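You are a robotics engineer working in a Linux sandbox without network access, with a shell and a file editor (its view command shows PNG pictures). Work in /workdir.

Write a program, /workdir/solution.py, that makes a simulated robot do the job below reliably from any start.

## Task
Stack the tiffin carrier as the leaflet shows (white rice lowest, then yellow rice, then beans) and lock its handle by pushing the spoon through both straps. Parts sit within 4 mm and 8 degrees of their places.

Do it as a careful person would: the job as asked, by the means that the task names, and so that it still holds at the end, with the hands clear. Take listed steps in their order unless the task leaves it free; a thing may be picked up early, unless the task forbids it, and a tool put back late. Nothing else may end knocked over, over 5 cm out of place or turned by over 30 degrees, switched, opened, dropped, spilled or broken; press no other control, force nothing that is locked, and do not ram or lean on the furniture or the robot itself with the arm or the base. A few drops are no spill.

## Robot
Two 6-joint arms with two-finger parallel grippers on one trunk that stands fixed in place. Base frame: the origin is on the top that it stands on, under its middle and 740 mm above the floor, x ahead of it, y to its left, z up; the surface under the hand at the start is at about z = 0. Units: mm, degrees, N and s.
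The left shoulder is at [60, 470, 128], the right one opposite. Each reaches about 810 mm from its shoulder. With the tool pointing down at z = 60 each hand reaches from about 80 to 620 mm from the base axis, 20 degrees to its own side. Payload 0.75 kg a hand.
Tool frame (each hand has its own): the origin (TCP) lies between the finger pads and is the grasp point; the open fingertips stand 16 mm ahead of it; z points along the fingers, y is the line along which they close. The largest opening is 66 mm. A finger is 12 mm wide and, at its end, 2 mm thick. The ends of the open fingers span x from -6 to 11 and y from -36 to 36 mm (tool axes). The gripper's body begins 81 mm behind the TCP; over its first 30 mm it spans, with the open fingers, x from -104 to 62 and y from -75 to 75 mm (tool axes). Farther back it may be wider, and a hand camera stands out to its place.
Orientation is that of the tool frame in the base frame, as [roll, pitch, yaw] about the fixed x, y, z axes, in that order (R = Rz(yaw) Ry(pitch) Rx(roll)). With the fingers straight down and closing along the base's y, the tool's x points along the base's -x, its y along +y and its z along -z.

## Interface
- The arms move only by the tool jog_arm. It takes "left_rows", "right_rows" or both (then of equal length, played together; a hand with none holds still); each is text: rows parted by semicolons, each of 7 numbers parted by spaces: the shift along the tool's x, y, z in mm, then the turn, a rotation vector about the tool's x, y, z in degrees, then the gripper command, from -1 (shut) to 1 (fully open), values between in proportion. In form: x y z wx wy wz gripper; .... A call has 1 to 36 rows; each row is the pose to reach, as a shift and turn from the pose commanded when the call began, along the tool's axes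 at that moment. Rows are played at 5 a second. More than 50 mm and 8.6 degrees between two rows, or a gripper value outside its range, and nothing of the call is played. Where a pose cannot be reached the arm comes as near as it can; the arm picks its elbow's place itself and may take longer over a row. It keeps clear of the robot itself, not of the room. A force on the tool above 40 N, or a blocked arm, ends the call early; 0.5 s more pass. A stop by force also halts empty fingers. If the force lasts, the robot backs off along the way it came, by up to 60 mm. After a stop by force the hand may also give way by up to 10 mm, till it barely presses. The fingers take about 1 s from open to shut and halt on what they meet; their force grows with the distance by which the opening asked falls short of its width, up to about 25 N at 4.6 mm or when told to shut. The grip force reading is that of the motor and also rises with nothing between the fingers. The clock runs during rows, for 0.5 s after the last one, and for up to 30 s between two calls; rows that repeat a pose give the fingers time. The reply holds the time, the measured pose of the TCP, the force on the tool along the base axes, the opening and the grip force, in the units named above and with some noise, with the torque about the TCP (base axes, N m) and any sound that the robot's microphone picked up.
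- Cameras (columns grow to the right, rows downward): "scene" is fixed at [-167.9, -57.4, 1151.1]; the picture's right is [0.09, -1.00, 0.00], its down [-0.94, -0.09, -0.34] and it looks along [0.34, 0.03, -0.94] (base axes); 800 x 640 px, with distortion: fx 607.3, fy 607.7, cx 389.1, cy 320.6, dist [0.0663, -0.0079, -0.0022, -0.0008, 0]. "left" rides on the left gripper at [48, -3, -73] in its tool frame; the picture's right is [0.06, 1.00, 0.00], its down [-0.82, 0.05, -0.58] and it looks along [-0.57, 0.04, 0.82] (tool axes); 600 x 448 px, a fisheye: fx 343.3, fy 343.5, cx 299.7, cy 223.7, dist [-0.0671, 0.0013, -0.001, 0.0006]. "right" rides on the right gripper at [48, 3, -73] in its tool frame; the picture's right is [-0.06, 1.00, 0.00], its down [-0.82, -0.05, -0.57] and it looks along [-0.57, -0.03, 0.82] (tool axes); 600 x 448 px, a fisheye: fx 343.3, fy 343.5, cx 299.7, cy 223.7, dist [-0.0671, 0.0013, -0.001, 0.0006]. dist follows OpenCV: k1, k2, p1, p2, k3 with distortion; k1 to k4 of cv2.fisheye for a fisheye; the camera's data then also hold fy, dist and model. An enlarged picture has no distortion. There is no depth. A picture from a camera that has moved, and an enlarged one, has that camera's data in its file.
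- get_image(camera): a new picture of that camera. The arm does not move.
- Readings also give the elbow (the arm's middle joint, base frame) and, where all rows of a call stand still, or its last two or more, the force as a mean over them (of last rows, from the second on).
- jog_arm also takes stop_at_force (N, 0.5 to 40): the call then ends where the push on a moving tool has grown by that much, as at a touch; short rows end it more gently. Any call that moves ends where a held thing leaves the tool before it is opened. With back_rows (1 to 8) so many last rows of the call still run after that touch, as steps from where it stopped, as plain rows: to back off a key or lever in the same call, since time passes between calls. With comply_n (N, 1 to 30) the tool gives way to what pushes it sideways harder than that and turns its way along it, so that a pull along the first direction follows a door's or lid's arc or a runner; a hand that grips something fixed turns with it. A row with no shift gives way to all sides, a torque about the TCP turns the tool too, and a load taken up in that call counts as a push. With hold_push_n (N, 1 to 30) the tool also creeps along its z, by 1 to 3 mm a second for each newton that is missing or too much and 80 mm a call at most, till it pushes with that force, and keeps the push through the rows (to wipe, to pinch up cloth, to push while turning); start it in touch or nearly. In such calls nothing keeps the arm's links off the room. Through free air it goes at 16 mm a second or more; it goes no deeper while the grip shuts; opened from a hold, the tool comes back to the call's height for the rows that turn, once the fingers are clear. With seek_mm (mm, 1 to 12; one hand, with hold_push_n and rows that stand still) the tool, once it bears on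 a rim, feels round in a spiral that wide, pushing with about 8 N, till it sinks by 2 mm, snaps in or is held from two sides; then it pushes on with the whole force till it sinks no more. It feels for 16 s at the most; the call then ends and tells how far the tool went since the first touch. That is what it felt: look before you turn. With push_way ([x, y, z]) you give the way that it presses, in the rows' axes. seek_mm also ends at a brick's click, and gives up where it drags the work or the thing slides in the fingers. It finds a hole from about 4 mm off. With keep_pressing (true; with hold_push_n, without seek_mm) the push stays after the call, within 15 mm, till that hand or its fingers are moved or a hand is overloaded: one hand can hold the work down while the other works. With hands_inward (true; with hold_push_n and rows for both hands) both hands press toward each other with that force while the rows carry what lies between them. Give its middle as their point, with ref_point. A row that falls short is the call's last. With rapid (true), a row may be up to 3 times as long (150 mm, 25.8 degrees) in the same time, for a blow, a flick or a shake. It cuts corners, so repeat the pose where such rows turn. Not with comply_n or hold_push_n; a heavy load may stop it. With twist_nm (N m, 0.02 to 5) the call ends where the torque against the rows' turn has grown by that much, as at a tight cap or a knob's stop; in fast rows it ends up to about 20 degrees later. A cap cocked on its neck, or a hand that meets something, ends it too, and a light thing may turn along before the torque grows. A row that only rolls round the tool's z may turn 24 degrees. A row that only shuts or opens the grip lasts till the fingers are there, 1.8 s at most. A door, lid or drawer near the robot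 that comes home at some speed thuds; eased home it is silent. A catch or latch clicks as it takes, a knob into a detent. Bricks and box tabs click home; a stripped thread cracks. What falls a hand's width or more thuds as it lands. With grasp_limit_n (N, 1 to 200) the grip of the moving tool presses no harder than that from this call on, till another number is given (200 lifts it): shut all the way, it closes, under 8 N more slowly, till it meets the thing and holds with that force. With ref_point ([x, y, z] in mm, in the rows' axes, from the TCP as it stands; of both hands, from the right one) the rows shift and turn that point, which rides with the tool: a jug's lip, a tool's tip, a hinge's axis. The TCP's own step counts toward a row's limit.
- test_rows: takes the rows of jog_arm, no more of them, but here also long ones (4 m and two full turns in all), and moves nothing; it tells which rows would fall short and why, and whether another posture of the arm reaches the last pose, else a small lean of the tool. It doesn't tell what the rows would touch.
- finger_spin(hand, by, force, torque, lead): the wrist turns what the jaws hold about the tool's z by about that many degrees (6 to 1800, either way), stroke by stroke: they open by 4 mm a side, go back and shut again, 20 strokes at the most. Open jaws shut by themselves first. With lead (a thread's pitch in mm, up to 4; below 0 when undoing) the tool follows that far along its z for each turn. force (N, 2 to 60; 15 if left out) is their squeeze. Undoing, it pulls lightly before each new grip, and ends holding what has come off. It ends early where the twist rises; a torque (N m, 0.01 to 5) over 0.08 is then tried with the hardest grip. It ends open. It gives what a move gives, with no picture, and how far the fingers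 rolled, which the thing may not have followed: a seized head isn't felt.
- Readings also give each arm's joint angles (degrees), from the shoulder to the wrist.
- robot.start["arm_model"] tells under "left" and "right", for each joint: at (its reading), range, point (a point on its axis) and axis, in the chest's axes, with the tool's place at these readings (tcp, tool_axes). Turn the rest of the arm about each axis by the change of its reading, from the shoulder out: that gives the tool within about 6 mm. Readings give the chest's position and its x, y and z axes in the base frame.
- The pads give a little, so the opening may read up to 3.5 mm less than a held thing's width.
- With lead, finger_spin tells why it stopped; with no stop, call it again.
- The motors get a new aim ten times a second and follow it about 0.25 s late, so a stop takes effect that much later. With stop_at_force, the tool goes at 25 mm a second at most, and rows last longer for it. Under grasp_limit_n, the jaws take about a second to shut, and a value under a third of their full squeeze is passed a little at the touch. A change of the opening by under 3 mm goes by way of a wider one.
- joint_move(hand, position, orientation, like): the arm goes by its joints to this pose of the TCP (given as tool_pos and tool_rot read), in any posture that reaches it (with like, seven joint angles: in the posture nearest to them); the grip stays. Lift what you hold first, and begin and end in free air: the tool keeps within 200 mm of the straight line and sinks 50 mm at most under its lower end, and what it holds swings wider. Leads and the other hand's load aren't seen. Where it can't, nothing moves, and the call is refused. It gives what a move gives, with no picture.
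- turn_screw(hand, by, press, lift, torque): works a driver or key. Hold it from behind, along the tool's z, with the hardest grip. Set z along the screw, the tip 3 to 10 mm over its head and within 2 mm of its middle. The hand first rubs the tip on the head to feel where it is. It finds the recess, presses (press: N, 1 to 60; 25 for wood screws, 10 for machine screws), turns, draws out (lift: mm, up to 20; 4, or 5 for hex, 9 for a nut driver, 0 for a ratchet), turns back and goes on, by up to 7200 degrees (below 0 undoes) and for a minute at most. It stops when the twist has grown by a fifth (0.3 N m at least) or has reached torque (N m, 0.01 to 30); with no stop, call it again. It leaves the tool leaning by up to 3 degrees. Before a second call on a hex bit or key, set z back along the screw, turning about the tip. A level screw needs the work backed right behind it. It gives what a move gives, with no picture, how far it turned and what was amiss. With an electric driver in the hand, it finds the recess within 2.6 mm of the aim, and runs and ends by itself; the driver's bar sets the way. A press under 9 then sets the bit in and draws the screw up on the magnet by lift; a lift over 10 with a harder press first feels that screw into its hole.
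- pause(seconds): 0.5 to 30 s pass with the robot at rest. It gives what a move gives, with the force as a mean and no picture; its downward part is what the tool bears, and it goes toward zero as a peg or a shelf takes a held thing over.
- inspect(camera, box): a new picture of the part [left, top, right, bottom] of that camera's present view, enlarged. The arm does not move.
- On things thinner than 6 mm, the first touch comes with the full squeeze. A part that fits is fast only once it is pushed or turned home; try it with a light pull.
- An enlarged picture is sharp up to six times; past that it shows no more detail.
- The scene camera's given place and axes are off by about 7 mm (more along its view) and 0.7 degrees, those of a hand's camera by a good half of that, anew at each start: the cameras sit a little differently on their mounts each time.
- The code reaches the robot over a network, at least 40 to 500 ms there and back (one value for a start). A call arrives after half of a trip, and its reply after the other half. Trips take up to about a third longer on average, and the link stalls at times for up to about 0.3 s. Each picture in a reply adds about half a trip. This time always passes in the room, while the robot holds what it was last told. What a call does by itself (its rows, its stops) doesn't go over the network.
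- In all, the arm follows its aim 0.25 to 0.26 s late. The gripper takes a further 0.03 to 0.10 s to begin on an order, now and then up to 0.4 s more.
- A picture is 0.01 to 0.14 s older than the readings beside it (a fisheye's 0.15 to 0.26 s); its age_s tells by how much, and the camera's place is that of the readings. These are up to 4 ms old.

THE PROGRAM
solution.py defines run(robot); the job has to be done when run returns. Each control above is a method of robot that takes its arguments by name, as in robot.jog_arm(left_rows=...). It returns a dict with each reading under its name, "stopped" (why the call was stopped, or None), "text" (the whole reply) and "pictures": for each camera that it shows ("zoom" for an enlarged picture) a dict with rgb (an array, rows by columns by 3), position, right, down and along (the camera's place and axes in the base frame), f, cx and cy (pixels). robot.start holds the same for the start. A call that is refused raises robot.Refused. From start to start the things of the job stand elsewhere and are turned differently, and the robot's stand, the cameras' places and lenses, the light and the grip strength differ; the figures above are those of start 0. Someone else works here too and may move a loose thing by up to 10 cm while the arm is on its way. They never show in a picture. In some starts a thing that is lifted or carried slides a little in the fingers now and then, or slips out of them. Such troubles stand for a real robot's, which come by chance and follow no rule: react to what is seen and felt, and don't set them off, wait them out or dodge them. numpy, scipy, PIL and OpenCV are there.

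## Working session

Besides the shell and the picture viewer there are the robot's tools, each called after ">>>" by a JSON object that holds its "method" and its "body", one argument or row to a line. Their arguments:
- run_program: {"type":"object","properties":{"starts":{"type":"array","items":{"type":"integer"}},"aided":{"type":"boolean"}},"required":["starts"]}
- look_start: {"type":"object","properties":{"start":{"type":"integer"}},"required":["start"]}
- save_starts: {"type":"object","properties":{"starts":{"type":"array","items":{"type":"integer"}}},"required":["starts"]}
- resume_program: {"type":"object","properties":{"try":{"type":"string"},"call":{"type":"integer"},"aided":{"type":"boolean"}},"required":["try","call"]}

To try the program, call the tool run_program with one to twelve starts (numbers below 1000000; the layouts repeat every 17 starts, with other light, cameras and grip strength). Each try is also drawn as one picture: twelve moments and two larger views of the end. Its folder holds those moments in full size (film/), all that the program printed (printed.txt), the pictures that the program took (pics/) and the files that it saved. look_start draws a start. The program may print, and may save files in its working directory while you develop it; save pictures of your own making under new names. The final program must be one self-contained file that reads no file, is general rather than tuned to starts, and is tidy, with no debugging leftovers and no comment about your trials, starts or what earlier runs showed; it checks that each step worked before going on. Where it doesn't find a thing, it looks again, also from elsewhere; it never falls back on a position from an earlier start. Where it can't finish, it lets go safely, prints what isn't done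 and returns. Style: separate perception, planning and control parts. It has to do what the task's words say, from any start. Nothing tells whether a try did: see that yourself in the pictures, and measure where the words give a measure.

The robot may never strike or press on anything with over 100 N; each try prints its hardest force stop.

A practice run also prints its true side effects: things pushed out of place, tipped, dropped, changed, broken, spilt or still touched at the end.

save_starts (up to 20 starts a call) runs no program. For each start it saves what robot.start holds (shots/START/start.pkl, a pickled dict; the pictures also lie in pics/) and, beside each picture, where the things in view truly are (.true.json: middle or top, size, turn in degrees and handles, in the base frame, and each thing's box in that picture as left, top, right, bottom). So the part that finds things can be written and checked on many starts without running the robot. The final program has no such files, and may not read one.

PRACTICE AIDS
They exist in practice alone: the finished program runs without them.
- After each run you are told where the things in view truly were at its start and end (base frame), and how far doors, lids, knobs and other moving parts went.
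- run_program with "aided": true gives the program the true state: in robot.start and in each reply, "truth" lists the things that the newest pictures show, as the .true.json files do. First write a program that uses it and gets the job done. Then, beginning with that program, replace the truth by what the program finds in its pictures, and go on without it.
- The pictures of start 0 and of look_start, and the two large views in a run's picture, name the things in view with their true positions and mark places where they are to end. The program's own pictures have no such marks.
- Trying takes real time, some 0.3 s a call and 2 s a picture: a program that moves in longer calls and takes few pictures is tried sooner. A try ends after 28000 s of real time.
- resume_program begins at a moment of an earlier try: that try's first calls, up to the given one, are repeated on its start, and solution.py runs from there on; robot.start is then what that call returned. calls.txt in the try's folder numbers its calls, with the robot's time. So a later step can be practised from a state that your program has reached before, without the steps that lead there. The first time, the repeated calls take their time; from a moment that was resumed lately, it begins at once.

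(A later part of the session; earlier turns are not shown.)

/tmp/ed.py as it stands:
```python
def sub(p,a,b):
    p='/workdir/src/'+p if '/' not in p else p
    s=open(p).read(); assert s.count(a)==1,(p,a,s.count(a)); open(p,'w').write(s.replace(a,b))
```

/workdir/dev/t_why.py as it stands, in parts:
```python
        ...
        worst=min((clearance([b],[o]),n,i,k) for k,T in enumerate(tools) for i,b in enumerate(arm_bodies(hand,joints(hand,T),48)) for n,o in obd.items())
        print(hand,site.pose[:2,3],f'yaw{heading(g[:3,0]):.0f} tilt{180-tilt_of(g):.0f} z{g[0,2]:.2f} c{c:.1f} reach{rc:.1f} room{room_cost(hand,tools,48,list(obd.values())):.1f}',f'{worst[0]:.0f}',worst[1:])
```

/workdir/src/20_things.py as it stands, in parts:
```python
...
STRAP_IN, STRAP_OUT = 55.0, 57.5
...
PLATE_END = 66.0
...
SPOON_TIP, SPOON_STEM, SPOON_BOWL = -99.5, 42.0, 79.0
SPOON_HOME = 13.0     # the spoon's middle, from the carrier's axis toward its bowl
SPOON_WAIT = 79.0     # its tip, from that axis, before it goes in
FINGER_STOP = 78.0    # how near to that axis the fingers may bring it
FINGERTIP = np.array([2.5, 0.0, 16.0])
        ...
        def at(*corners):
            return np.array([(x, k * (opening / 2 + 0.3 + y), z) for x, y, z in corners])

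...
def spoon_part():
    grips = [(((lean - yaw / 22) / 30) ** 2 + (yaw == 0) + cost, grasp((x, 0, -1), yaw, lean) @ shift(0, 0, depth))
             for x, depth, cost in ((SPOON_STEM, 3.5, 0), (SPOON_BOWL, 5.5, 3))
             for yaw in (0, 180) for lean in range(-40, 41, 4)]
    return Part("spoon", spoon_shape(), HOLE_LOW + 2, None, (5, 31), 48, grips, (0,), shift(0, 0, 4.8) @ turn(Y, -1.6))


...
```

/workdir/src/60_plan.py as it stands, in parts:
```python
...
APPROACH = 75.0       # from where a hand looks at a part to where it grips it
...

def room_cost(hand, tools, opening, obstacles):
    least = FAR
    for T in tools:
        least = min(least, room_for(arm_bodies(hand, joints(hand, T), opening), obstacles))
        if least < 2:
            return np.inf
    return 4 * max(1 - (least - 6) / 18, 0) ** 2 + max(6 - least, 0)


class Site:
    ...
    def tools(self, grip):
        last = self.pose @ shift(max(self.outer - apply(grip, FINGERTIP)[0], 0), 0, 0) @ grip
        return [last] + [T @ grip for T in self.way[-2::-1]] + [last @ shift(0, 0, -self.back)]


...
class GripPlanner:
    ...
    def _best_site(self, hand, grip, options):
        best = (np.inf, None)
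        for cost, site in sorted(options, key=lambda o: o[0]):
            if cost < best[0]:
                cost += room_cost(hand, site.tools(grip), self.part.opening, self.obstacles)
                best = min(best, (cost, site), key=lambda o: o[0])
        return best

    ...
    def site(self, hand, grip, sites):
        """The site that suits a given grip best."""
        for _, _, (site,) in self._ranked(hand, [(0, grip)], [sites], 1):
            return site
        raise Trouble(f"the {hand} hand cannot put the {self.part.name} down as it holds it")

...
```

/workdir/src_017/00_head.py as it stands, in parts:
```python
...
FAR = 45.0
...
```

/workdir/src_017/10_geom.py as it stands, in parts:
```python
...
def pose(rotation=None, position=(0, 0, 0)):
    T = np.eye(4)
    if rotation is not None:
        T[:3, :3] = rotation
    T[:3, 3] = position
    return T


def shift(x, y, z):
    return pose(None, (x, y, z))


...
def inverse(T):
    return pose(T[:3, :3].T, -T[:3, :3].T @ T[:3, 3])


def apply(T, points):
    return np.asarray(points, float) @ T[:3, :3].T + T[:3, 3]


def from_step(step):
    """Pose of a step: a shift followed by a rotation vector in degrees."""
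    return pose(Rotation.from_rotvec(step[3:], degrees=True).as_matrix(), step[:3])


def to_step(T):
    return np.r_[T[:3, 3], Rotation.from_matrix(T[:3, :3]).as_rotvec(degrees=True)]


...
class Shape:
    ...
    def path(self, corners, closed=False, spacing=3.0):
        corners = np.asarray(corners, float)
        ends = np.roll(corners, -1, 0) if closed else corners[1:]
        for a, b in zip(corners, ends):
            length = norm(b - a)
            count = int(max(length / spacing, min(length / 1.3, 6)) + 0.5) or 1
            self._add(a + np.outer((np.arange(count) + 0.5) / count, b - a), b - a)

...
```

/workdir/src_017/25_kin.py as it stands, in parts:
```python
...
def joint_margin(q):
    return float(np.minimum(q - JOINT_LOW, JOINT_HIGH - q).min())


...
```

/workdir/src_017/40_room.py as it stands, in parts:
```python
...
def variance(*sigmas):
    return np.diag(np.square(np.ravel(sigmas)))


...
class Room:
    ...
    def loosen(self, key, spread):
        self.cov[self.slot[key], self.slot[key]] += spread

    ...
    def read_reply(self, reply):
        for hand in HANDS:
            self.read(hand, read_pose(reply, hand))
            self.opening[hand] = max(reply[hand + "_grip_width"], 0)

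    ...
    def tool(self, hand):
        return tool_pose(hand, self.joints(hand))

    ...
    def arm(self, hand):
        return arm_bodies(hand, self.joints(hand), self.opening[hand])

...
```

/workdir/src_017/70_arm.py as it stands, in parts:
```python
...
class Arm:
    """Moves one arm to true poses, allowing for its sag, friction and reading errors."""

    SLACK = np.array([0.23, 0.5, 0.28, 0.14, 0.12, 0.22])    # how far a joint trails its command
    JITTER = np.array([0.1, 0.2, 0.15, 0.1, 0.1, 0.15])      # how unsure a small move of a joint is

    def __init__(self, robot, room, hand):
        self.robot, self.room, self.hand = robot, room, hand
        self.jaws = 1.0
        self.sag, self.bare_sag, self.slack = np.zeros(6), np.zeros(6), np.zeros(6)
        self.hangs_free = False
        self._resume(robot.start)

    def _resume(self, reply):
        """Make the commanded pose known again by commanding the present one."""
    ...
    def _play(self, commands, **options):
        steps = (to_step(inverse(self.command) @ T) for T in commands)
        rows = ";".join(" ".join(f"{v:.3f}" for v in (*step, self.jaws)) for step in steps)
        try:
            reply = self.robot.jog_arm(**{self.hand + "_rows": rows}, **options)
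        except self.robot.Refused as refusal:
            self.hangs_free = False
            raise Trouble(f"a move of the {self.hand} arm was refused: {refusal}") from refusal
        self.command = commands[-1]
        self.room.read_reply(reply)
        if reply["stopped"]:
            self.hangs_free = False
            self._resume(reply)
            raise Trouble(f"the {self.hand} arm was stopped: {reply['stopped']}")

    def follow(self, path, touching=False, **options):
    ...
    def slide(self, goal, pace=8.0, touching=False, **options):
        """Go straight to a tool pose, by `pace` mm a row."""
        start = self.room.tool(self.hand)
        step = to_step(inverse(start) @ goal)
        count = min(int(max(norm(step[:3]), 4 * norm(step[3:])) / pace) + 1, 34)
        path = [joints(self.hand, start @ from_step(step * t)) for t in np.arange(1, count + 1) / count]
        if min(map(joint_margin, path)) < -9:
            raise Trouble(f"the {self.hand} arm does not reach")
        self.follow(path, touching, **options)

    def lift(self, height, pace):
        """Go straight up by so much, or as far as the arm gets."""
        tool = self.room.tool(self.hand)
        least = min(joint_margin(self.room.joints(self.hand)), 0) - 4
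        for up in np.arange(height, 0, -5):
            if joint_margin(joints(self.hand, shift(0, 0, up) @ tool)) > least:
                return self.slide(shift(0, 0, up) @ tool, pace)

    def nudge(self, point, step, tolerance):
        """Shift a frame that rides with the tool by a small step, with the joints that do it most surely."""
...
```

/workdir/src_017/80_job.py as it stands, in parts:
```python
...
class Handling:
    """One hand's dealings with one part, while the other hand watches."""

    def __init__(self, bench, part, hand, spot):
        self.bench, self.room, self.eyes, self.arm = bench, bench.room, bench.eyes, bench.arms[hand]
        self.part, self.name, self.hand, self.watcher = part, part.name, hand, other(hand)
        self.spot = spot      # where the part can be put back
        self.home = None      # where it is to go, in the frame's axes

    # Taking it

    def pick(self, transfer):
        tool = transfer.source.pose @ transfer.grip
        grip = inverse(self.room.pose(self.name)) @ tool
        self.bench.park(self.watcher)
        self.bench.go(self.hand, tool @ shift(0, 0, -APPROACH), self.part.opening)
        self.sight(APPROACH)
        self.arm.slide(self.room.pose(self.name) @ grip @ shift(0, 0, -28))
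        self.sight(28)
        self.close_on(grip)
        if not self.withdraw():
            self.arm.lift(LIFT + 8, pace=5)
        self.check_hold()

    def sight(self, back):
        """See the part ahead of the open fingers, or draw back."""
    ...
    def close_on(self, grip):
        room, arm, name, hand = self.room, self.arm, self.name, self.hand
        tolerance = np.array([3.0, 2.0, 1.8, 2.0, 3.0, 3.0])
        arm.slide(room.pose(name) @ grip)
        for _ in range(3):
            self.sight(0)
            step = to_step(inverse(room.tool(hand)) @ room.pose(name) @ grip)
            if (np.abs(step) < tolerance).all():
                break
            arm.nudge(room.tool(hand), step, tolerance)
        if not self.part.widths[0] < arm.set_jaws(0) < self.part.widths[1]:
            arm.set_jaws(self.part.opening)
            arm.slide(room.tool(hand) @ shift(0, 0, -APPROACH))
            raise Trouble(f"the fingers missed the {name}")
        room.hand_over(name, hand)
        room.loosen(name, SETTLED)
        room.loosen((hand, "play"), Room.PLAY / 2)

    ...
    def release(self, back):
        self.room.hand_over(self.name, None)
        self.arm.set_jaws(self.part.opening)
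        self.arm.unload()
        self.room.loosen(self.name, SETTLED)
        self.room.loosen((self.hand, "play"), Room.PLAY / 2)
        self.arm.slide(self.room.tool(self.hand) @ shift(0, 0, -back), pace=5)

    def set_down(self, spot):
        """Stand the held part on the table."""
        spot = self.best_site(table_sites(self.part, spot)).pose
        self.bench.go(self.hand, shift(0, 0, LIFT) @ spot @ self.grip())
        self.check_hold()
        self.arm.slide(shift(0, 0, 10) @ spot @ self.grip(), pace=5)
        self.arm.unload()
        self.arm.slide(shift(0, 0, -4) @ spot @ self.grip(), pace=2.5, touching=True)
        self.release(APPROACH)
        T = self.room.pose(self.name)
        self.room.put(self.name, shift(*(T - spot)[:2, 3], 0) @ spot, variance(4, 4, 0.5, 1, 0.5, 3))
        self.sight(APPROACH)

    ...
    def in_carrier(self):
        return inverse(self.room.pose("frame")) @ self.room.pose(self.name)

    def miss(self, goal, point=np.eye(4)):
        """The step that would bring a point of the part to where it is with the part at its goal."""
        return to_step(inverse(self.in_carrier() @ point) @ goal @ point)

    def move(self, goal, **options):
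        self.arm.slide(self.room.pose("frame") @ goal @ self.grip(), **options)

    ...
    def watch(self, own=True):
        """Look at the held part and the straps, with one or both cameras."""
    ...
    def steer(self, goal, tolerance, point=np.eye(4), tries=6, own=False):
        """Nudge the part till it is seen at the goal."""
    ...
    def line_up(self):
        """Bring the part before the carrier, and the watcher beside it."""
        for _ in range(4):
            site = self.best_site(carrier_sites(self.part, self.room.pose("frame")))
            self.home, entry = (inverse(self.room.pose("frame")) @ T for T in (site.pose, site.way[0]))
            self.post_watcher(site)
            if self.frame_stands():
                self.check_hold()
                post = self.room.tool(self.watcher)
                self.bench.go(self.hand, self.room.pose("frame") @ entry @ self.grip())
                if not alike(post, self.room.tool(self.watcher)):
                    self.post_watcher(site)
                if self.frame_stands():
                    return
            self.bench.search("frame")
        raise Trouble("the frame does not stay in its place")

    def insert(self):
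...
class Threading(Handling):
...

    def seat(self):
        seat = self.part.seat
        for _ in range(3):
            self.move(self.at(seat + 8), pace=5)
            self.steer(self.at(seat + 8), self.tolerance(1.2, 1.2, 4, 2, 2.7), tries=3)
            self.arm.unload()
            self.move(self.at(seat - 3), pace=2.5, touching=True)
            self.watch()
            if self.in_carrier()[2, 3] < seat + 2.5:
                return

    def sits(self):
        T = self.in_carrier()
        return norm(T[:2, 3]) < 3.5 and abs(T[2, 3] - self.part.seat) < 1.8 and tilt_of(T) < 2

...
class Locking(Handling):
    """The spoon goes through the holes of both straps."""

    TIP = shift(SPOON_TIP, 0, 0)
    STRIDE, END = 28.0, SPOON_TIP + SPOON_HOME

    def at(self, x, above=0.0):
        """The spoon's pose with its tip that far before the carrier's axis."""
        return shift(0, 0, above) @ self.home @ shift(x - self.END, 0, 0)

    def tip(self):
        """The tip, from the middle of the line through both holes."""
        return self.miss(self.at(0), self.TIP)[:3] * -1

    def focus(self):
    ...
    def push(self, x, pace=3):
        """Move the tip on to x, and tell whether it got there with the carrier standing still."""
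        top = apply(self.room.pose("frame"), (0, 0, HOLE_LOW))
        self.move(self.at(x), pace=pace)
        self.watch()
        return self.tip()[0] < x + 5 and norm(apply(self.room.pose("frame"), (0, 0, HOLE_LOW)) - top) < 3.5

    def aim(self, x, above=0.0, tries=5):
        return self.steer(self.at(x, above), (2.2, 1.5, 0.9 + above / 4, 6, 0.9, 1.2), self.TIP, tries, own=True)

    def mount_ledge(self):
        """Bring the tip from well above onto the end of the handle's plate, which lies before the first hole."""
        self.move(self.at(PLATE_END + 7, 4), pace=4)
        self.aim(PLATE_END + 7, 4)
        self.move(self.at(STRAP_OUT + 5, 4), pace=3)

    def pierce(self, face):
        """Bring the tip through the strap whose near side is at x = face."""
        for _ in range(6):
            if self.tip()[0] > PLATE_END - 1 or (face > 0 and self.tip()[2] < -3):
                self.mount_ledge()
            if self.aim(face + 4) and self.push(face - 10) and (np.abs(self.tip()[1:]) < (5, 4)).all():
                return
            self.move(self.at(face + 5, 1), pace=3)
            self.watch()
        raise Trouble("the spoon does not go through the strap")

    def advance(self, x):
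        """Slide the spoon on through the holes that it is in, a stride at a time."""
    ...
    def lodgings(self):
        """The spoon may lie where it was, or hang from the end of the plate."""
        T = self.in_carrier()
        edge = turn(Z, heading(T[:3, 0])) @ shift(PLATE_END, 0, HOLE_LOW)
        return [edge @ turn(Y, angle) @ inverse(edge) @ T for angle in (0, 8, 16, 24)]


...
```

```bash
cd /workdir; cat > /tmp/e2.py <<'E'
import sys; sys.path.insert(0,'/tmp')
from ed import sub
sub('20_things.py','(SPOON_BOWL, 5.5, 3))','(SPOON_BOWL, 5.5, 5))')
sub('60_plan.py','''def room_cost(hand, tools, opening, obstacles):
    least = FAR
    for T in tools:
''','''def room_cost(hand, tools, part, obstacles):
    """The cost of passing the tool poses with open fingers, and the first of them also with shut ones."""
    least = FAR
    for T, opening in [(T, part.opening) for T in tools] + [(tools[0], part.widths[0])]:
''')
sub('60_plan.py','room_cost(hand, site.tools(grip), self.part.opening, self.obstacles)','room_cost(hand, site.tools(grip), self.part, self.obstacles)')

# arm
sub('70_arm.py','''        self.hangs_free = False
        self._resume(robot.start)
''','''        self.hangs_free, self.presses = False, False
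        self._resume(robot.start)
''')
sub('70_arm.py','''        self.room.read_reply(reply)
        if reply["stopped"]:
            self.hangs_free = False
            self._resume(reply)
''','''        self.room.read_reply(reply)
        self.presses = reply[self.hand + "_wrist_force"][2] > self.PRESS
        self.hangs_free &= not (self.presses or reply["stopped"])
        if reply["stopped"]:
            self._resume(reply)
''')
sub('70_arm.py','''    # how unsure a small move of a joint is
''','''    # how unsure a small move of a joint is
    PRESS = 11.0                                             # more upward force than friction feigns
''')
sub('70_arm.py','''        if min(map(joint_margin, path)) < -9:''','''        if min(map(joint_margin, path)) < min(joint_margin(path[0]) - 2, -9):''')
sub('70_arm.py','''    def lift(self, height, pace):''','''    def ease(self):
        """Stop pressing on what is below the hand."""
        if self.presses:
            self.slide(shift(0, 0, 0.5) @ self.room.tool(self.hand), touching=True)

    def lift(self, height, pace):''')

# handling
sub('80_job.py','''            if (np.abs(step) < tolerance).all():
                break
            arm.nudge(room.tool(hand), step, tolerance)
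        if not''','''            if (np.abs(step) < tolerance).all() or arm.presses:
                break
            arm.nudge(room.tool(hand), step, tolerance)
        arm.ease()
        if not''')
sub('80_job.py','''pace=2.5, touching=True)
        self.release(APPROACH)
''','''pace=2.5, touching=True)
        self.arm.ease()
        self.release(APPROACH)
''')
sub('80_job.py','''    """One hand's dealings with one part, while the other hand watches."""

''','''    """One hand's dealings with one part, while the other hand watches."""

    ASKEW = variance([0] * 6)     # how far the part may lie from flat

''')
sub('80_job.py','''        self.home = None      # where it is to go, in the frame's axes
''','''        self.home = None      # where it is to go, in the frame's axes
        self.start = None     # where it sets out for there
''')
sub('80_job.py','''self.part.opening)
        self.sight(APPROACH)
''','''self.part.opening)
        self.room.loosen(self.name, self.ASKEW)
        self.sight(APPROACH)
''')
sub('80_job.py','self.home, entry = (inverse','self.home, self.start = (inverse')
sub('80_job.py','self.room.pose("frame") @ entry @ self.grip()','self.room.pose("frame") @ self.start @ self.grip()')
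sub('80_job.py','''        for _ in range(3):
            self.seat()
            grip = self.grip()
''','''        for _ in range(4):
            self.seat()
            grip = self.regrip()
''')
sub('80_job.py','''    def sits(self):
        T = self.in_carrier()
''','''    def regrip(self):
        return self.grip()

    def sits(self):
        T = self.in_carrier()
''')
sub('80_job.py','''    """The spoon goes through the holes of both straps."""

    TIP = shift(SPOON_TIP, 0, 0)
''','''    """The spoon, held by its stem, goes through the holes of both straps, and is pushed home by its bowl."""

    ASKEW = variance(0, 0, 4, 1.5, 2, 0)
    TIP = shift(SPOON_TIP, 0, 0)
''')
sub('80_job.py','''        return shift(0, 0, above) @ self.home @ shift(x - self.END, 0, 0)

    def tip(self):
        """The tip, from the middle of the line through both holes."""
        return self.miss(self.at(0), self.TIP)[:3] * -1
''','''        share = (x - self.END) / (SPOON_WAIT - self.END)
        return shift(0, 0, above) @ self.home @ from_step(share * to_step(inverse(self.home) @ self.start))

    def tip(self):
        """The tip, from the middle of the line through both holes."""
        return apply(shift(SPOON_HOME, 0, 0) @ inverse(self.home) @ self.in_carrier(), self.TIP[:3, 3])
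''')
sub('80_job.py','''        self.move(self.at(STRAP_OUT + 5, 4), pace=3)

    def pierce(self, face):
        """Bring the tip through the strap whose near side is at x = face."""
        for _ in range(6):
            if self.tip()[0] > PLATE_END - 1 or (face > 0 and self.tip()[2] < -3):
                self.mount_ledge()
            if self.aim(face + 4) and self.push(face - 10) and (np.abs(self.tip()[1:]) < (5, 4)).all():
                return
            self.move(self.at(face + 5, 1), pace=3)
            self.watch()
''','''        self.move(self.at(STRAP_OUT + 5, 4), pace=3)

    def pierce(self, face):
        """Bring the tip through the strap whose near side is at x = face."""
        for _ in range(8):
            if self.tip()[0] > PLATE_END or (face > 0 and self.tip()[2] < -3.5):
                self.mount_ledge()
            elif self.aim(face + 4) and self.push(face - 9) and (np.abs(self.tip()[1:]) < (5, 4)).all():
                return
            else:
                self.move(self.at(face + 5, 1), pace=3)
            self.watch()
''')
sub('80_job.py','''    def seat(self):
        self.advance(self.END)
        self.steer(self.at(self.END, -1), (1.2, 3, 3, 8, 3, 3))
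''','''    def held_at(self):
        return apply(self.grip(), FINGERTIP)[0]

    def seat(self):
        if self.held_at() + SPOON_HOME > FINGER_STOP:
            self.advance(self.END)
            self.steer(self.at(self.END, -1), (1.2, 3, 3, 8, 3, 3))

    def regrip(self):
        return shift(SPOON_BOWL - self.held_at(), 0, 0) @ self.grip()
''')
sub('80_job.py','for angle in (0, 8, 16, 24)]','for angle in range(0, 57, 8)]')
E
python /tmp/e2.py; sed -i 's/room_cost(hand,tools,48,/room_cost(hand,tools,SPOON,/' dev/t_why.py; cd dev; (python t_spoon.py 4 8 12 > /tmp/a.txt &  python t_spoon.py 13 14 > /tmp/b.txt; wait); cat /tmp/a.txt /tmp/b.txt; cd ..; ./build.sh; cat build.sh
```

```text
4 34s RELAY r c3.5 x42 cam-0 lean-4 roll0 m26/44 q3 7[ 220. -100.] then l c3.5 x41 cam-0 lean-12 roll0 m22/37 q3 -16 clear open 8 shut 7
8 2s r c4.1 x41 cam-0 lean-20 roll0 m14/15 q3 -49 clear open 7 shut 7
12 3s r c3.7 x42 cam-0 lean-8 roll8 m30/20 q3 -44 clear open 8 shut 7
13 29s RELAY r c3.7 x42 cam-0 lean4 roll0 m17/29 q3 -19[320. -50.] then l c3.6 x41 cam-0 lean-20 roll0 m31/21 q3 -43 clear open 7 shut 7
14 36s RELAY r c4.7 x42 cam-0 lean4 roll0 m16/27 q3 -1[170. -50.] then l c4.6 x42 cam-0 lean4 roll-16 m27/18 q3 -46 clear open 7 shut 7
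2198 solution.py
#!/bin/sh
cd /workdir; cat src/*.py > solution.py; [ "$1" = final ] || cat dev/suffix.py >> solution.py; python3 -c "import ast;ast.parse(open('solution.py').read())"; wc -l solution.py
```

>>> {"method": "run_program", "body": {
  "starts": [16,31,48,42,47,46,38,52,51,39,43,44],
  "aided": true
}}

```text
start 16: the program ran to its end; ended at 2504 s after 1051 calls; force stops 0; side effects: none; picture: runs/018_start16/film.png
truly, at the start (base frame, mm): tiffin carrier frame middle [401.0, -5.0, 92.0], turned -112.0 degrees; deep tiffin tier middle [412.0, -397.0, 29.0], turned -16.0 degrees; medium tiffin tier middle [323.0, 440.0, 25.0], turned 71.0 degrees; shallow tiffin tier middle [223.0, -6.0, 21.0], turned 104.0 degrees; tiffin lid middle [401.0, -191.0, 12.0], turned 16.0 degrees; carrier handle middle [159.0, 166.0, 29.0], turned 32.0 degrees; locking spoon middle [286.0, -196.0, 23.0], turned -96.0 degrees; spoon block middle [286.0, -203.0, 12.0], turned -96.0 degrees; leaflet middle [655.0, -271.0, 133.0], turned -90.0 degrees
truly, at the end (base frame, mm): tiffin carrier frame middle [329.0, -131.0, 53.0], turned -82.0 degrees; deep tiffin tier middle [387.0, -121.0, 54.0], turned 99.0 degrees; medium tiffin tier middle [338.0, -128.0, 52.0], turned -81.0 degrees; shallow tiffin tier middle [295.0, -134.0, 52.0], turned 100.0 degrees; tiffin lid middle [266.0, -138.0, 53.0], turned 99.0 degrees; carrier handle middle [226.0, -145.0, 45.0], turned 98.0 degrees; locking spoon middle [258.0, -179.0, 42.0], turned -82.0 degrees; spoon block middle [284.0, -236.0, 12.0], turned -94.0 degrees
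Trouble with the spoon: the right arm was stopped: stopped in row 4 (right hand): the held thing left the tool; the commanded pose is now the measured one
Trouble with the spoon: the spoon is not where it was
Trouble with the spoon: the spoon is not held as it should be
Trouble with the spoon: the spoon is not where it was
Trouble with the spoon: not found: spoon
Trouble with the spoon: not found: spoon
Trouble with the spoon: not found: spoon
Trouble with the spoon: not found: spoon
Trouble with the spoon: not found: spoon
Trouble with the spoon: not found: spoon
Trouble with the spoon: not found: spoon
Trouble with the spoon: not found: spoon
Giving up: the spoon could not be brought into the carrier
Not in the carrier: spoon
calls 1051 sim 2503s real 3389s

start 31: the program ran to its end; ended at 800 s after 412 calls; force stops 0; side effects: none; picture: runs/018_start31/film.png
truly, at the start (base frame, mm): tiffin carrier frame middle [270.0, 76.0, 92.0], turned 2.0 degrees; deep tiffin tier middle [152.0, -121.0, 29.0], turned 12.0 degrees; medium tiffin tier middle [224.0, 399.0, 25.0], turned -159.0 degrees; shallow tiffin tier middle [131.0, 236.0, 21.0], turned 103.0 degrees; tiffin lid middle [315.0, -336.0, 12.0], turned -93.0 degrees; carrier handle middle [432.0, 122.0, 29.0], turned -178.0 degrees; locking spoon middle [183.0, -333.0, 23.0], turned -69.0 degrees; leaflet middle [563.0, -216.0, 133.0], turned -92.0 degrees; spoon block middle [185.0, -340.0, 12.0], turned -69.0 degrees
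truly, at the end (base frame, mm): tiffin carrier frame middle [270.0, 76.0, 92.0], turned 2.0 degrees; deep tiffin tier middle [271.0, 75.0, 32.0], turned 2.0 degrees; medium tiffin tier middle [271.0, 76.0, 82.0], turned 2.0 degrees; shallow tiffin tier middle [270.0, 77.0, 124.0], turned -178.0 degrees; tiffin lid middle [270.0, 77.0, 153.0], turned -76.0 degrees; carrier handle middle [270.0, 76.0, 194.0], turned 2.0 degrees; locking spoon middle [283.0, 77.0, 167.0], turned 2.0 degrees; spoon block middle [185.0, -340.0, 12.0], turned -69.0 degrees; leaflet middle [563.0, -216.0, 133.0], turned -92.0 degrees
Trouble with the beans: the beans is not where it was
The carrier is stacked and locked.
calls 412 sim 800s real 1783s

start 48: the program ran to its end; ended at 1138 s after 634 calls; force stops 0; side effects: none; picture: runs/018_start48/film.png
truly, at the start (base frame, mm): tiffin carrier frame middle [270.0, 76.0, 92.0], turned 2.0 degrees; deep tiffin tier middle [152.0, -121.0, 29.0], turned 12.0 degrees; medium tiffin tier middle [224.0, 399.0, 25.0], turned -159.0 degrees; shallow tiffin tier middle [131.0, 236.0, 21.0], turned 103.0 degrees; tiffin lid middle [315.0, -336.0, 12.0], turned -93.0 degrees; carrier handle middle [432.0, 122.0, 29.0], turned -178.0 degrees; locking spoon middle [183.0, -333.0, 23.0], turned -69.0 degrees; leaflet middle [563.0, -216.0, 133.0], turned -92.0 degrees; spoon block middle [185.0, -340.0, 12.0], turned -69.0 degrees
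truly, at the end (base frame, mm): tiffin carrier frame middle [268.0, 78.0, 92.0], turned -12.0 degrees; deep tiffin tier middle [266.0, 77.0, 32.0], turned -12.0 degrees; medium tiffin tier middle [267.0, 77.0, 82.0], turned -12.0 degrees; shallow tiffin tier middle [267.0, 78.0, 124.0], turned -12.0 degrees; tiffin lid middle [267.0, 77.0, 153.0], turned -134.0 degrees; carrier handle middle [268.0, 79.0, 194.0], turned 168.0 degrees; locking spoon middle [255.0, 79.0, 167.0], turned 168.0 degrees; spoon block middle [185.0, -340.0, 12.0], turned -69.0 degrees; leaflet middle [563.0, -216.0, 133.0], turned -92.0 degrees
Trouble with the white rice: the white rice does not go over the straps
Trouble with the spoon: the spoon and the frame are not both to be seen
The carrier is stacked and locked.
calls 634 sim 1138s real 2357s

start 42: the program ran to its end; ended at 730 s after 424 calls; force stops 0; side effects: none; picture: runs/018_start42/film.png
truly, at the start (base frame, mm): tiffin carrier frame middle [276.0, 141.0, 92.0], turned -77.0 degrees; deep tiffin tier middle [387.0, -53.0, 29.0], turned -152.0 degrees; medium tiffin tier middle [360.0, 470.0, 25.0], turned 172.0 degrees; shallow tiffin tier middle [469.0, 120.0, 21.0], turned 29.0 degrees; tiffin lid middle [312.0, -250.0, 12.0], turned -137.0 degrees; carrier handle middle [253.0, 303.0, 29.0], turned 15.0 degrees; locking spoon middle [142.0, -152.0, 23.0], turned -98.0 degrees; spoon block middle [141.0, -159.0, 12.0], turned -98.0 degrees; leaflet middle [612.0, -202.0, 133.0], turned -90.0 degrees
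truly, at the end (base frame, mm): tiffin carrier frame middle [277.0, 141.0, 92.0], turned -77.0 degrees; deep tiffin tier middle [278.0, 139.0, 32.0], turned 103.0 degrees; medium tiffin tier middle [277.0, 140.0, 82.0], turned 104.0 degrees; shallow tiffin tier middle [278.0, 140.0, 124.0], turned 104.0 degrees; tiffin lid middle [277.0, 141.0, 153.0], turned 72.0 degrees; carrier handle middle [277.0, 142.0, 194.0], turned -77.0 degrees; locking spoon middle [280.0, 128.0, 167.0], turned -77.0 degrees
Trouble with the spoon: the fingers missed the spoon
The carrier is stacked and locked.
calls 424 sim 730s real 1696s

start 47: the program ran to its end; ended at 988 s after 546 calls; force stops 0; side effects: none; picture: runs/018_start47/film.png
truly, at the start (base frame, mm): tiffin carrier frame middle [499.0, 26.0, 92.0], turned -84.0 degrees; deep tiffin tier middle [170.0, -124.0, 29.0], turned -43.0 degrees; medium tiffin tier middle [236.0, 342.0, 25.0], turned 85.0 degrees; shallow tiffin tier middle [282.0, 112.0, 21.0], turned 86.0 degrees; tiffin lid middle [381.0, -358.0, 12.0], turned -48.0 degrees; carrier handle middle [405.0, 291.0, 29.0], turned 126.0 degrees; locking spoon middle [240.0, -398.0, 23.0], turned -109.0 degrees; spoon block middle [237.0, -404.0, 12.0], turned -109.0 degrees; leaflet middle [584.0, -310.0, 133.0], turned -88.0 degrees
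truly, at the end (base frame, mm): tiffin carrier frame middle [500.0, 26.0, 92.0], turned -85.0 degrees; deep tiffin tier middle [500.0, 27.0, 32.0], turned -84.0 degrees; medium tiffin tier middle [500.0, 27.0, 82.0], turned -85.0 degrees; shallow tiffin tier middle [501.0, 26.0, 124.0], turned 95.0 degrees; tiffin lid middle [502.0, 25.0, 153.0], turned -31.0 degrees; carrier handle middle [501.0, 27.0, 194.0], turned 95.0 degrees; locking spoon middle [497.0, 39.0, 167.0], turned 95.0 degrees; spoon block middle [237.0, -404.0, 12.0], turned -109.0 degrees; leaflet middle [584.0, -310.0, 133.0], turned -88.0 degrees
Trouble with the white rice: the white rice is not where it was
Trouble with the spoon: the fingers missed the spoon
The carrier is stacked and locked.
calls 546 sim 988s real 2094s

start 46: the program ran to its end; ended at 565 s after 345 calls; force stops 0; side effects: none; picture: runs/018_start46/film.png
truly, at the start (base frame, mm): tiffin carrier frame middle [180.0, -15.0, 92.0], turned -11.0 degrees; deep tiffin tier middle [497.0, 143.0, 29.0], turned 101.0 degrees; medium tiffin tier middle [502.0, 346.0, 25.0], turned 90.0 degrees; shallow tiffin tier middle [310.0, 241.0, 21.0], turned -155.0 degrees; tiffin lid middle [420.0, -85.0, 12.0], turned 173.0 degrees; carrier handle middle [348.0, 103.0, 29.0], turned 6.0 degrees; locking spoon middle [284.0, -215.0, 23.0], turned -113.0 degrees; spoon block middle [281.0, -222.0, 12.0], turned -113.0 degrees; leaflet middle [647.0, -183.0, 133.0], turned -94.0 degrees
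truly, at the end (base frame, mm): tiffin carrier frame middle [180.0, -17.0, 92.0], turned -12.0 degrees; deep tiffin tier middle [181.0, -17.0, 32.0], turned -12.0 degrees; medium tiffin tier middle [180.0, -17.0, 82.0], turned -12.0 degrees; shallow tiffin tier middle [180.0, -18.0, 124.0], turned 168.0 degrees; tiffin lid middle [180.0, -17.0, 153.0], turned -124.0 degrees; carrier handle middle [179.0, -16.0, 194.0], turned -11.0 degrees; locking spoon middle [194.0, -20.0, 167.0], turned -11.0 degrees; spoon block middle [281.0, -222.0, 12.0], turned -113.0 degrees
The carrier is stacked and locked.
calls 345 sim 565s real 1352s

start 38: the program ran to its end; ended at 616 s after 383 calls; force stops 0; side effects: none; picture: runs/018_start38/film.png
truly, at the start (base frame, mm): tiffin carrier frame middle [359.0, 40.0, 92.0], turned 166.0 degrees; deep tiffin tier middle [200.0, -96.0, 29.0], turned -98.0 degrees; medium tiffin tier middle [468.0, 377.0, 25.0], turned 64.0 degrees; shallow tiffin tier middle [279.0, 286.0, 21.0], turned 131.0 degrees; tiffin lid middle [374.0, -184.0, 12.0], turned -178.0 degrees; carrier handle middle [484.0, 159.0, 29.0], turned 95.0 degrees; locking spoon middle [264.0, -348.0, 23.0], turned -77.0 degrees; spoon block middle [265.0, -355.0, 12.0], turned -77.0 degrees; leaflet middle [658.0, -228.0, 133.0], turned -91.0 degrees
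truly, at the end (base frame, mm): tiffin carrier frame middle [366.0, -54.0, 92.0], turned 155.0 degrees; deep tiffin tier middle [366.0, -53.0, 32.0], turned -25.0 degrees; medium tiffin tier middle [367.0, -53.0, 82.0], turned 155.0 degrees; shallow tiffin tier middle [367.0, -54.0, 124.0], turned 155.0 degrees; tiffin lid middle [367.0, -53.0, 153.0], turned -157.0 degrees; carrier handle middle [366.0, -55.0, 194.0], turned 156.0 degrees; locking spoon middle [356.0, -49.0, 167.0], turned 155.0 degrees; spoon block middle [265.0, -355.0, 12.0], turned -77.0 degrees
The carrier is stacked and locked.
calls 383 sim 616s real 1500s

start 52: the program ran to its end; ended at 681 s after 404 calls; force stops 0; side effects: none; picture: runs/018_start52/film.png
truly, at the start (base frame, mm): tiffin carrier frame middle [419.0, 81.0, 92.0], turned 178.0 degrees; deep tiffin tier middle [245.0, 15.0, 29.0], turned -180.0 degrees; medium tiffin tier middle [381.0, 474.0, 25.0], turned 61.0 degrees; shallow tiffin tier middle [115.0, 199.0, 21.0], turned -57.0 degrees; tiffin lid middle [322.0, -211.0, 12.0], turned -52.0 degrees; carrier handle middle [516.0, 305.0, 29.0], turned -31.0 degrees; locking spoon middle [158.0, -272.0, 23.0], turned -70.0 degrees; spoon block middle [161.0, -279.0, 12.0], turned -70.0 degrees; leaflet middle [625.0, -238.0, 133.0], turned -97.0 degrees
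truly, at the end (base frame, mm): tiffin carrier frame middle [420.0, 81.0, 92.0], turned 178.0 degrees; deep tiffin tier middle [422.0, 80.0, 32.0], turned -2.0 degrees; medium tiffin tier middle [421.0, 81.0, 82.0], turned -2.0 degrees; shallow tiffin tier middle [421.0, 81.0, 124.0], turned -2.0 degrees; tiffin lid middle [420.0, 80.0, 153.0], turned 6.0 degrees; carrier handle middle [420.0, 81.0, 194.0], turned -3.0 degrees; locking spoon middle [408.0, 82.0, 167.0], turned 178.0 degrees; spoon block middle [161.0, -279.0, 12.0], turned -70.0 degrees
The carrier is stacked and locked.
calls 404 sim 681s real 1618s

start 51: the program ran to its end; ended at 954 s after 476 calls; force stops 0; side effects: none; picture: runs/018_start51/film.png
truly, at the start (base frame, mm): tiffin carrier frame middle [229.0, -57.0, 92.0], turned -44.0 degrees; deep tiffin tier middle [328.0, -232.0, 29.0], turned -95.0 degrees; medium tiffin tier middle [278.0, 173.0, 25.0], turned 11.0 degrees; shallow tiffin tier middle [408.0, -34.0, 21.0], turned 143.0 degrees; tiffin lid middle [309.0, -496.0, 12.0], turned 117.0 degrees; carrier handle middle [445.0, 255.0, 29.0], turned 108.0 degrees; locking spoon middle [193.0, -303.0, 23.0], turned -116.0 degrees; spoon block middle [190.0, -310.0, 12.0], turned -116.0 degrees; leaflet middle [595.0, -393.0, 133.0], turned -91.0 degrees
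truly, at the end (base frame, mm): tiffin carrier frame middle [229.0, -58.0, 92.0], turned -41.0 degrees; deep tiffin tier middle [229.0, -58.0, 32.0], turned -41.0 degrees; medium tiffin tier middle [229.0, -58.0, 82.0], turned -41.0 degrees; shallow tiffin tier middle [230.0, -58.0, 124.0], turned 140.0 degrees; tiffin lid middle [230.0, -57.0, 153.0], turned -54.0 degrees; carrier handle middle [228.0, -58.0, 194.0], turned 139.0 degrees; locking spoon middle [238.0, -67.0, 167.0], turned -41.0 degrees; spoon block middle [190.0, -309.0, 12.0], turned -116.0 degrees; leaflet middle [595.0, -393.0, 133.0], turned -91.0 degrees
Trouble with the white rice: the white rice is not where it was
Trouble with the lid: the lid is not held as it should be
Trouble with the handle: the left arm was stopped: stopped in row 10 (left hand): the held thing left the tool; the commanded pose is now the measured one
Trouble with the handle: the left arm was stopped: stopped in row 10 (left hand): the held thing left the tool; the commanded pose is now the measured one
Trouble with the spoon: the fingers missed the spoon
The carrier is stacked and locked.
calls 476 sim 954s real 1858s

start 39: the program ran to its end; ended at 900 s after 417 calls; force stops 0; side effects: none; picture: runs/018_start39/film.png
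truly, at the start (base frame, mm): tiffin carrier frame middle [252.0, 69.0, 92.0], turned -59.0 degrees; deep tiffin tier middle [206.0, -128.0, 29.0], turned 95.0 degrees; medium tiffin tier middle [379.0, 419.0, 25.0], turned -61.0 degrees; shallow tiffin tier middle [74.0, 232.0, 21.0], turned 60.0 degrees; tiffin lid middle [358.0, -119.0, 12.0], turned 59.0 degrees; carrier handle middle [365.0, 248.0, 29.0], turned 14.0 degrees; locking spoon middle [287.0, -357.0, 23.0], turned -109.0 degrees; leaflet middle [579.0, -233.0, 133.0], turned -92.0 degrees; spoon block middle [284.0, -364.0, 12.0], turned -109.0 degrees
truly, at the end (base frame, mm): tiffin carrier frame middle [252.0, 68.0, 92.0], turned -60.0 degrees; deep tiffin tier middle [253.0, 66.0, 32.0], turned 120.0 degrees; medium tiffin tier middle [252.0, 67.0, 82.0], turned 119.0 degrees; shallow tiffin tier middle [253.0, 68.0, 124.0], turned 120.0 degrees; tiffin lid middle [252.0, 68.0, 153.0], turned 179.0 degrees; carrier handle middle [253.0, 68.0, 194.0], turned -60.0 degrees; locking spoon middle [258.0, 55.0, 167.0], turned -60.0 degrees; spoon block middle [284.0, -364.0, 12.0], turned -109.0 degrees; leaflet middle [579.0, -233.0, 133.0], turned -92.0 degrees
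Trouble with the white rice: the white rice is not where it was
The carrier is stacked and locked.
calls 417 sim 900s real 1812s

start 43: the program ran to its end; ended at 679 s after 387 calls; force stops 0; side effects: none; picture: runs/018_start43/film.png
truly, at the start (base frame, mm): tiffin carrier frame middle [425.0, -102.0, 92.0], turned 159.0 degrees; deep tiffin tier middle [168.0, -12.0, 29.0], turned 167.0 degrees; medium tiffin tier middle [273.0, 491.0, 25.0], turned 175.0 degrees; shallow tiffin tier middle [328.0, 330.0, 21.0], turned -101.0 degrees; tiffin lid middle [415.0, -344.0, 12.0], turned 19.0 degrees; carrier handle middle [261.0, 111.0, 29.0], turned 19.0 degrees; locking spoon middle [295.0, -271.0, 23.0], turned -97.0 degrees; spoon block middle [294.0, -278.0, 12.0], turned -97.0 degrees; leaflet middle [651.0, -204.0, 133.0], turned -90.0 degrees
truly, at the end (base frame, mm): tiffin carrier frame middle [425.0, -102.0, 92.0], turned 160.0 degrees; deep tiffin tier middle [426.0, -102.0, 32.0], turned 160.0 degrees; medium tiffin tier middle [425.0, -102.0, 82.0], turned 161.0 degrees; shallow tiffin tier middle [425.0, -102.0, 124.0], turned -20.0 degrees; tiffin lid middle [426.0, -102.0, 153.0], turned 88.0 degrees; carrier handle middle [427.0, -102.0, 194.0], turned -20.0 degrees; locking spoon middle [415.0, -97.0, 167.0], turned 160.0 degrees; spoon block middle [294.0, -278.0, 12.0], turned -97.0 degrees
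The carrier is stacked and locked.
calls 387 sim 678s real 1537s

start 44: the program ran to its end; ended at 676 s after 366 calls; force stops 0; side effects: none; picture: runs/018_start44/film.png
truly, at the start (base frame, mm): tiffin carrier frame middle [211.0, 66.0, 92.0], turned 106.0 degrees; deep tiffin tier middle [194.0, -116.0, 29.0], turned -2.0 degrees; medium tiffin tier middle [252.0, 409.0, 25.0], turned -175.0 degrees; shallow tiffin tier middle [523.0, 15.0, 21.0], turned 146.0 degrees; tiffin lid middle [350.0, -115.0, 12.0], turned -8.0 degrees; carrier handle middle [340.0, 279.0, 29.0], turned -39.0 degrees; locking spoon middle [298.0, -323.0, 23.0], turned -89.0 degrees; spoon block middle [298.0, -330.0, 12.0], turned -89.0 degrees; leaflet middle [555.0, -321.0, 133.0], turned -86.0 degrees
truly, at the end (base frame, mm): tiffin carrier frame middle [211.0, 66.0, 92.0], turned 106.0 degrees; deep tiffin tier middle [211.0, 67.0, 32.0], turned -74.0 degrees; medium tiffin tier middle [211.0, 66.0, 82.0], turned 106.0 degrees; shallow tiffin tier middle [212.0, 65.0, 124.0], turned 106.0 degrees; tiffin lid middle [212.0, 66.0, 153.0], turned 67.0 degrees; carrier handle middle [212.0, 66.0, 194.0], turned -74.0 degrees; locking spoon middle [215.0, 52.0, 167.0], turned -74.0 degrees; spoon block middle [298.0, -330.0, 12.0], turned -89.0 degrees; leaflet middle [555.0, -321.0, 133.0], turned -86.0 degrees
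Trouble with the white rice: the left arm finds no free way
The carrier is stacked and locked.
calls 366 sim 676s real 1571s
```

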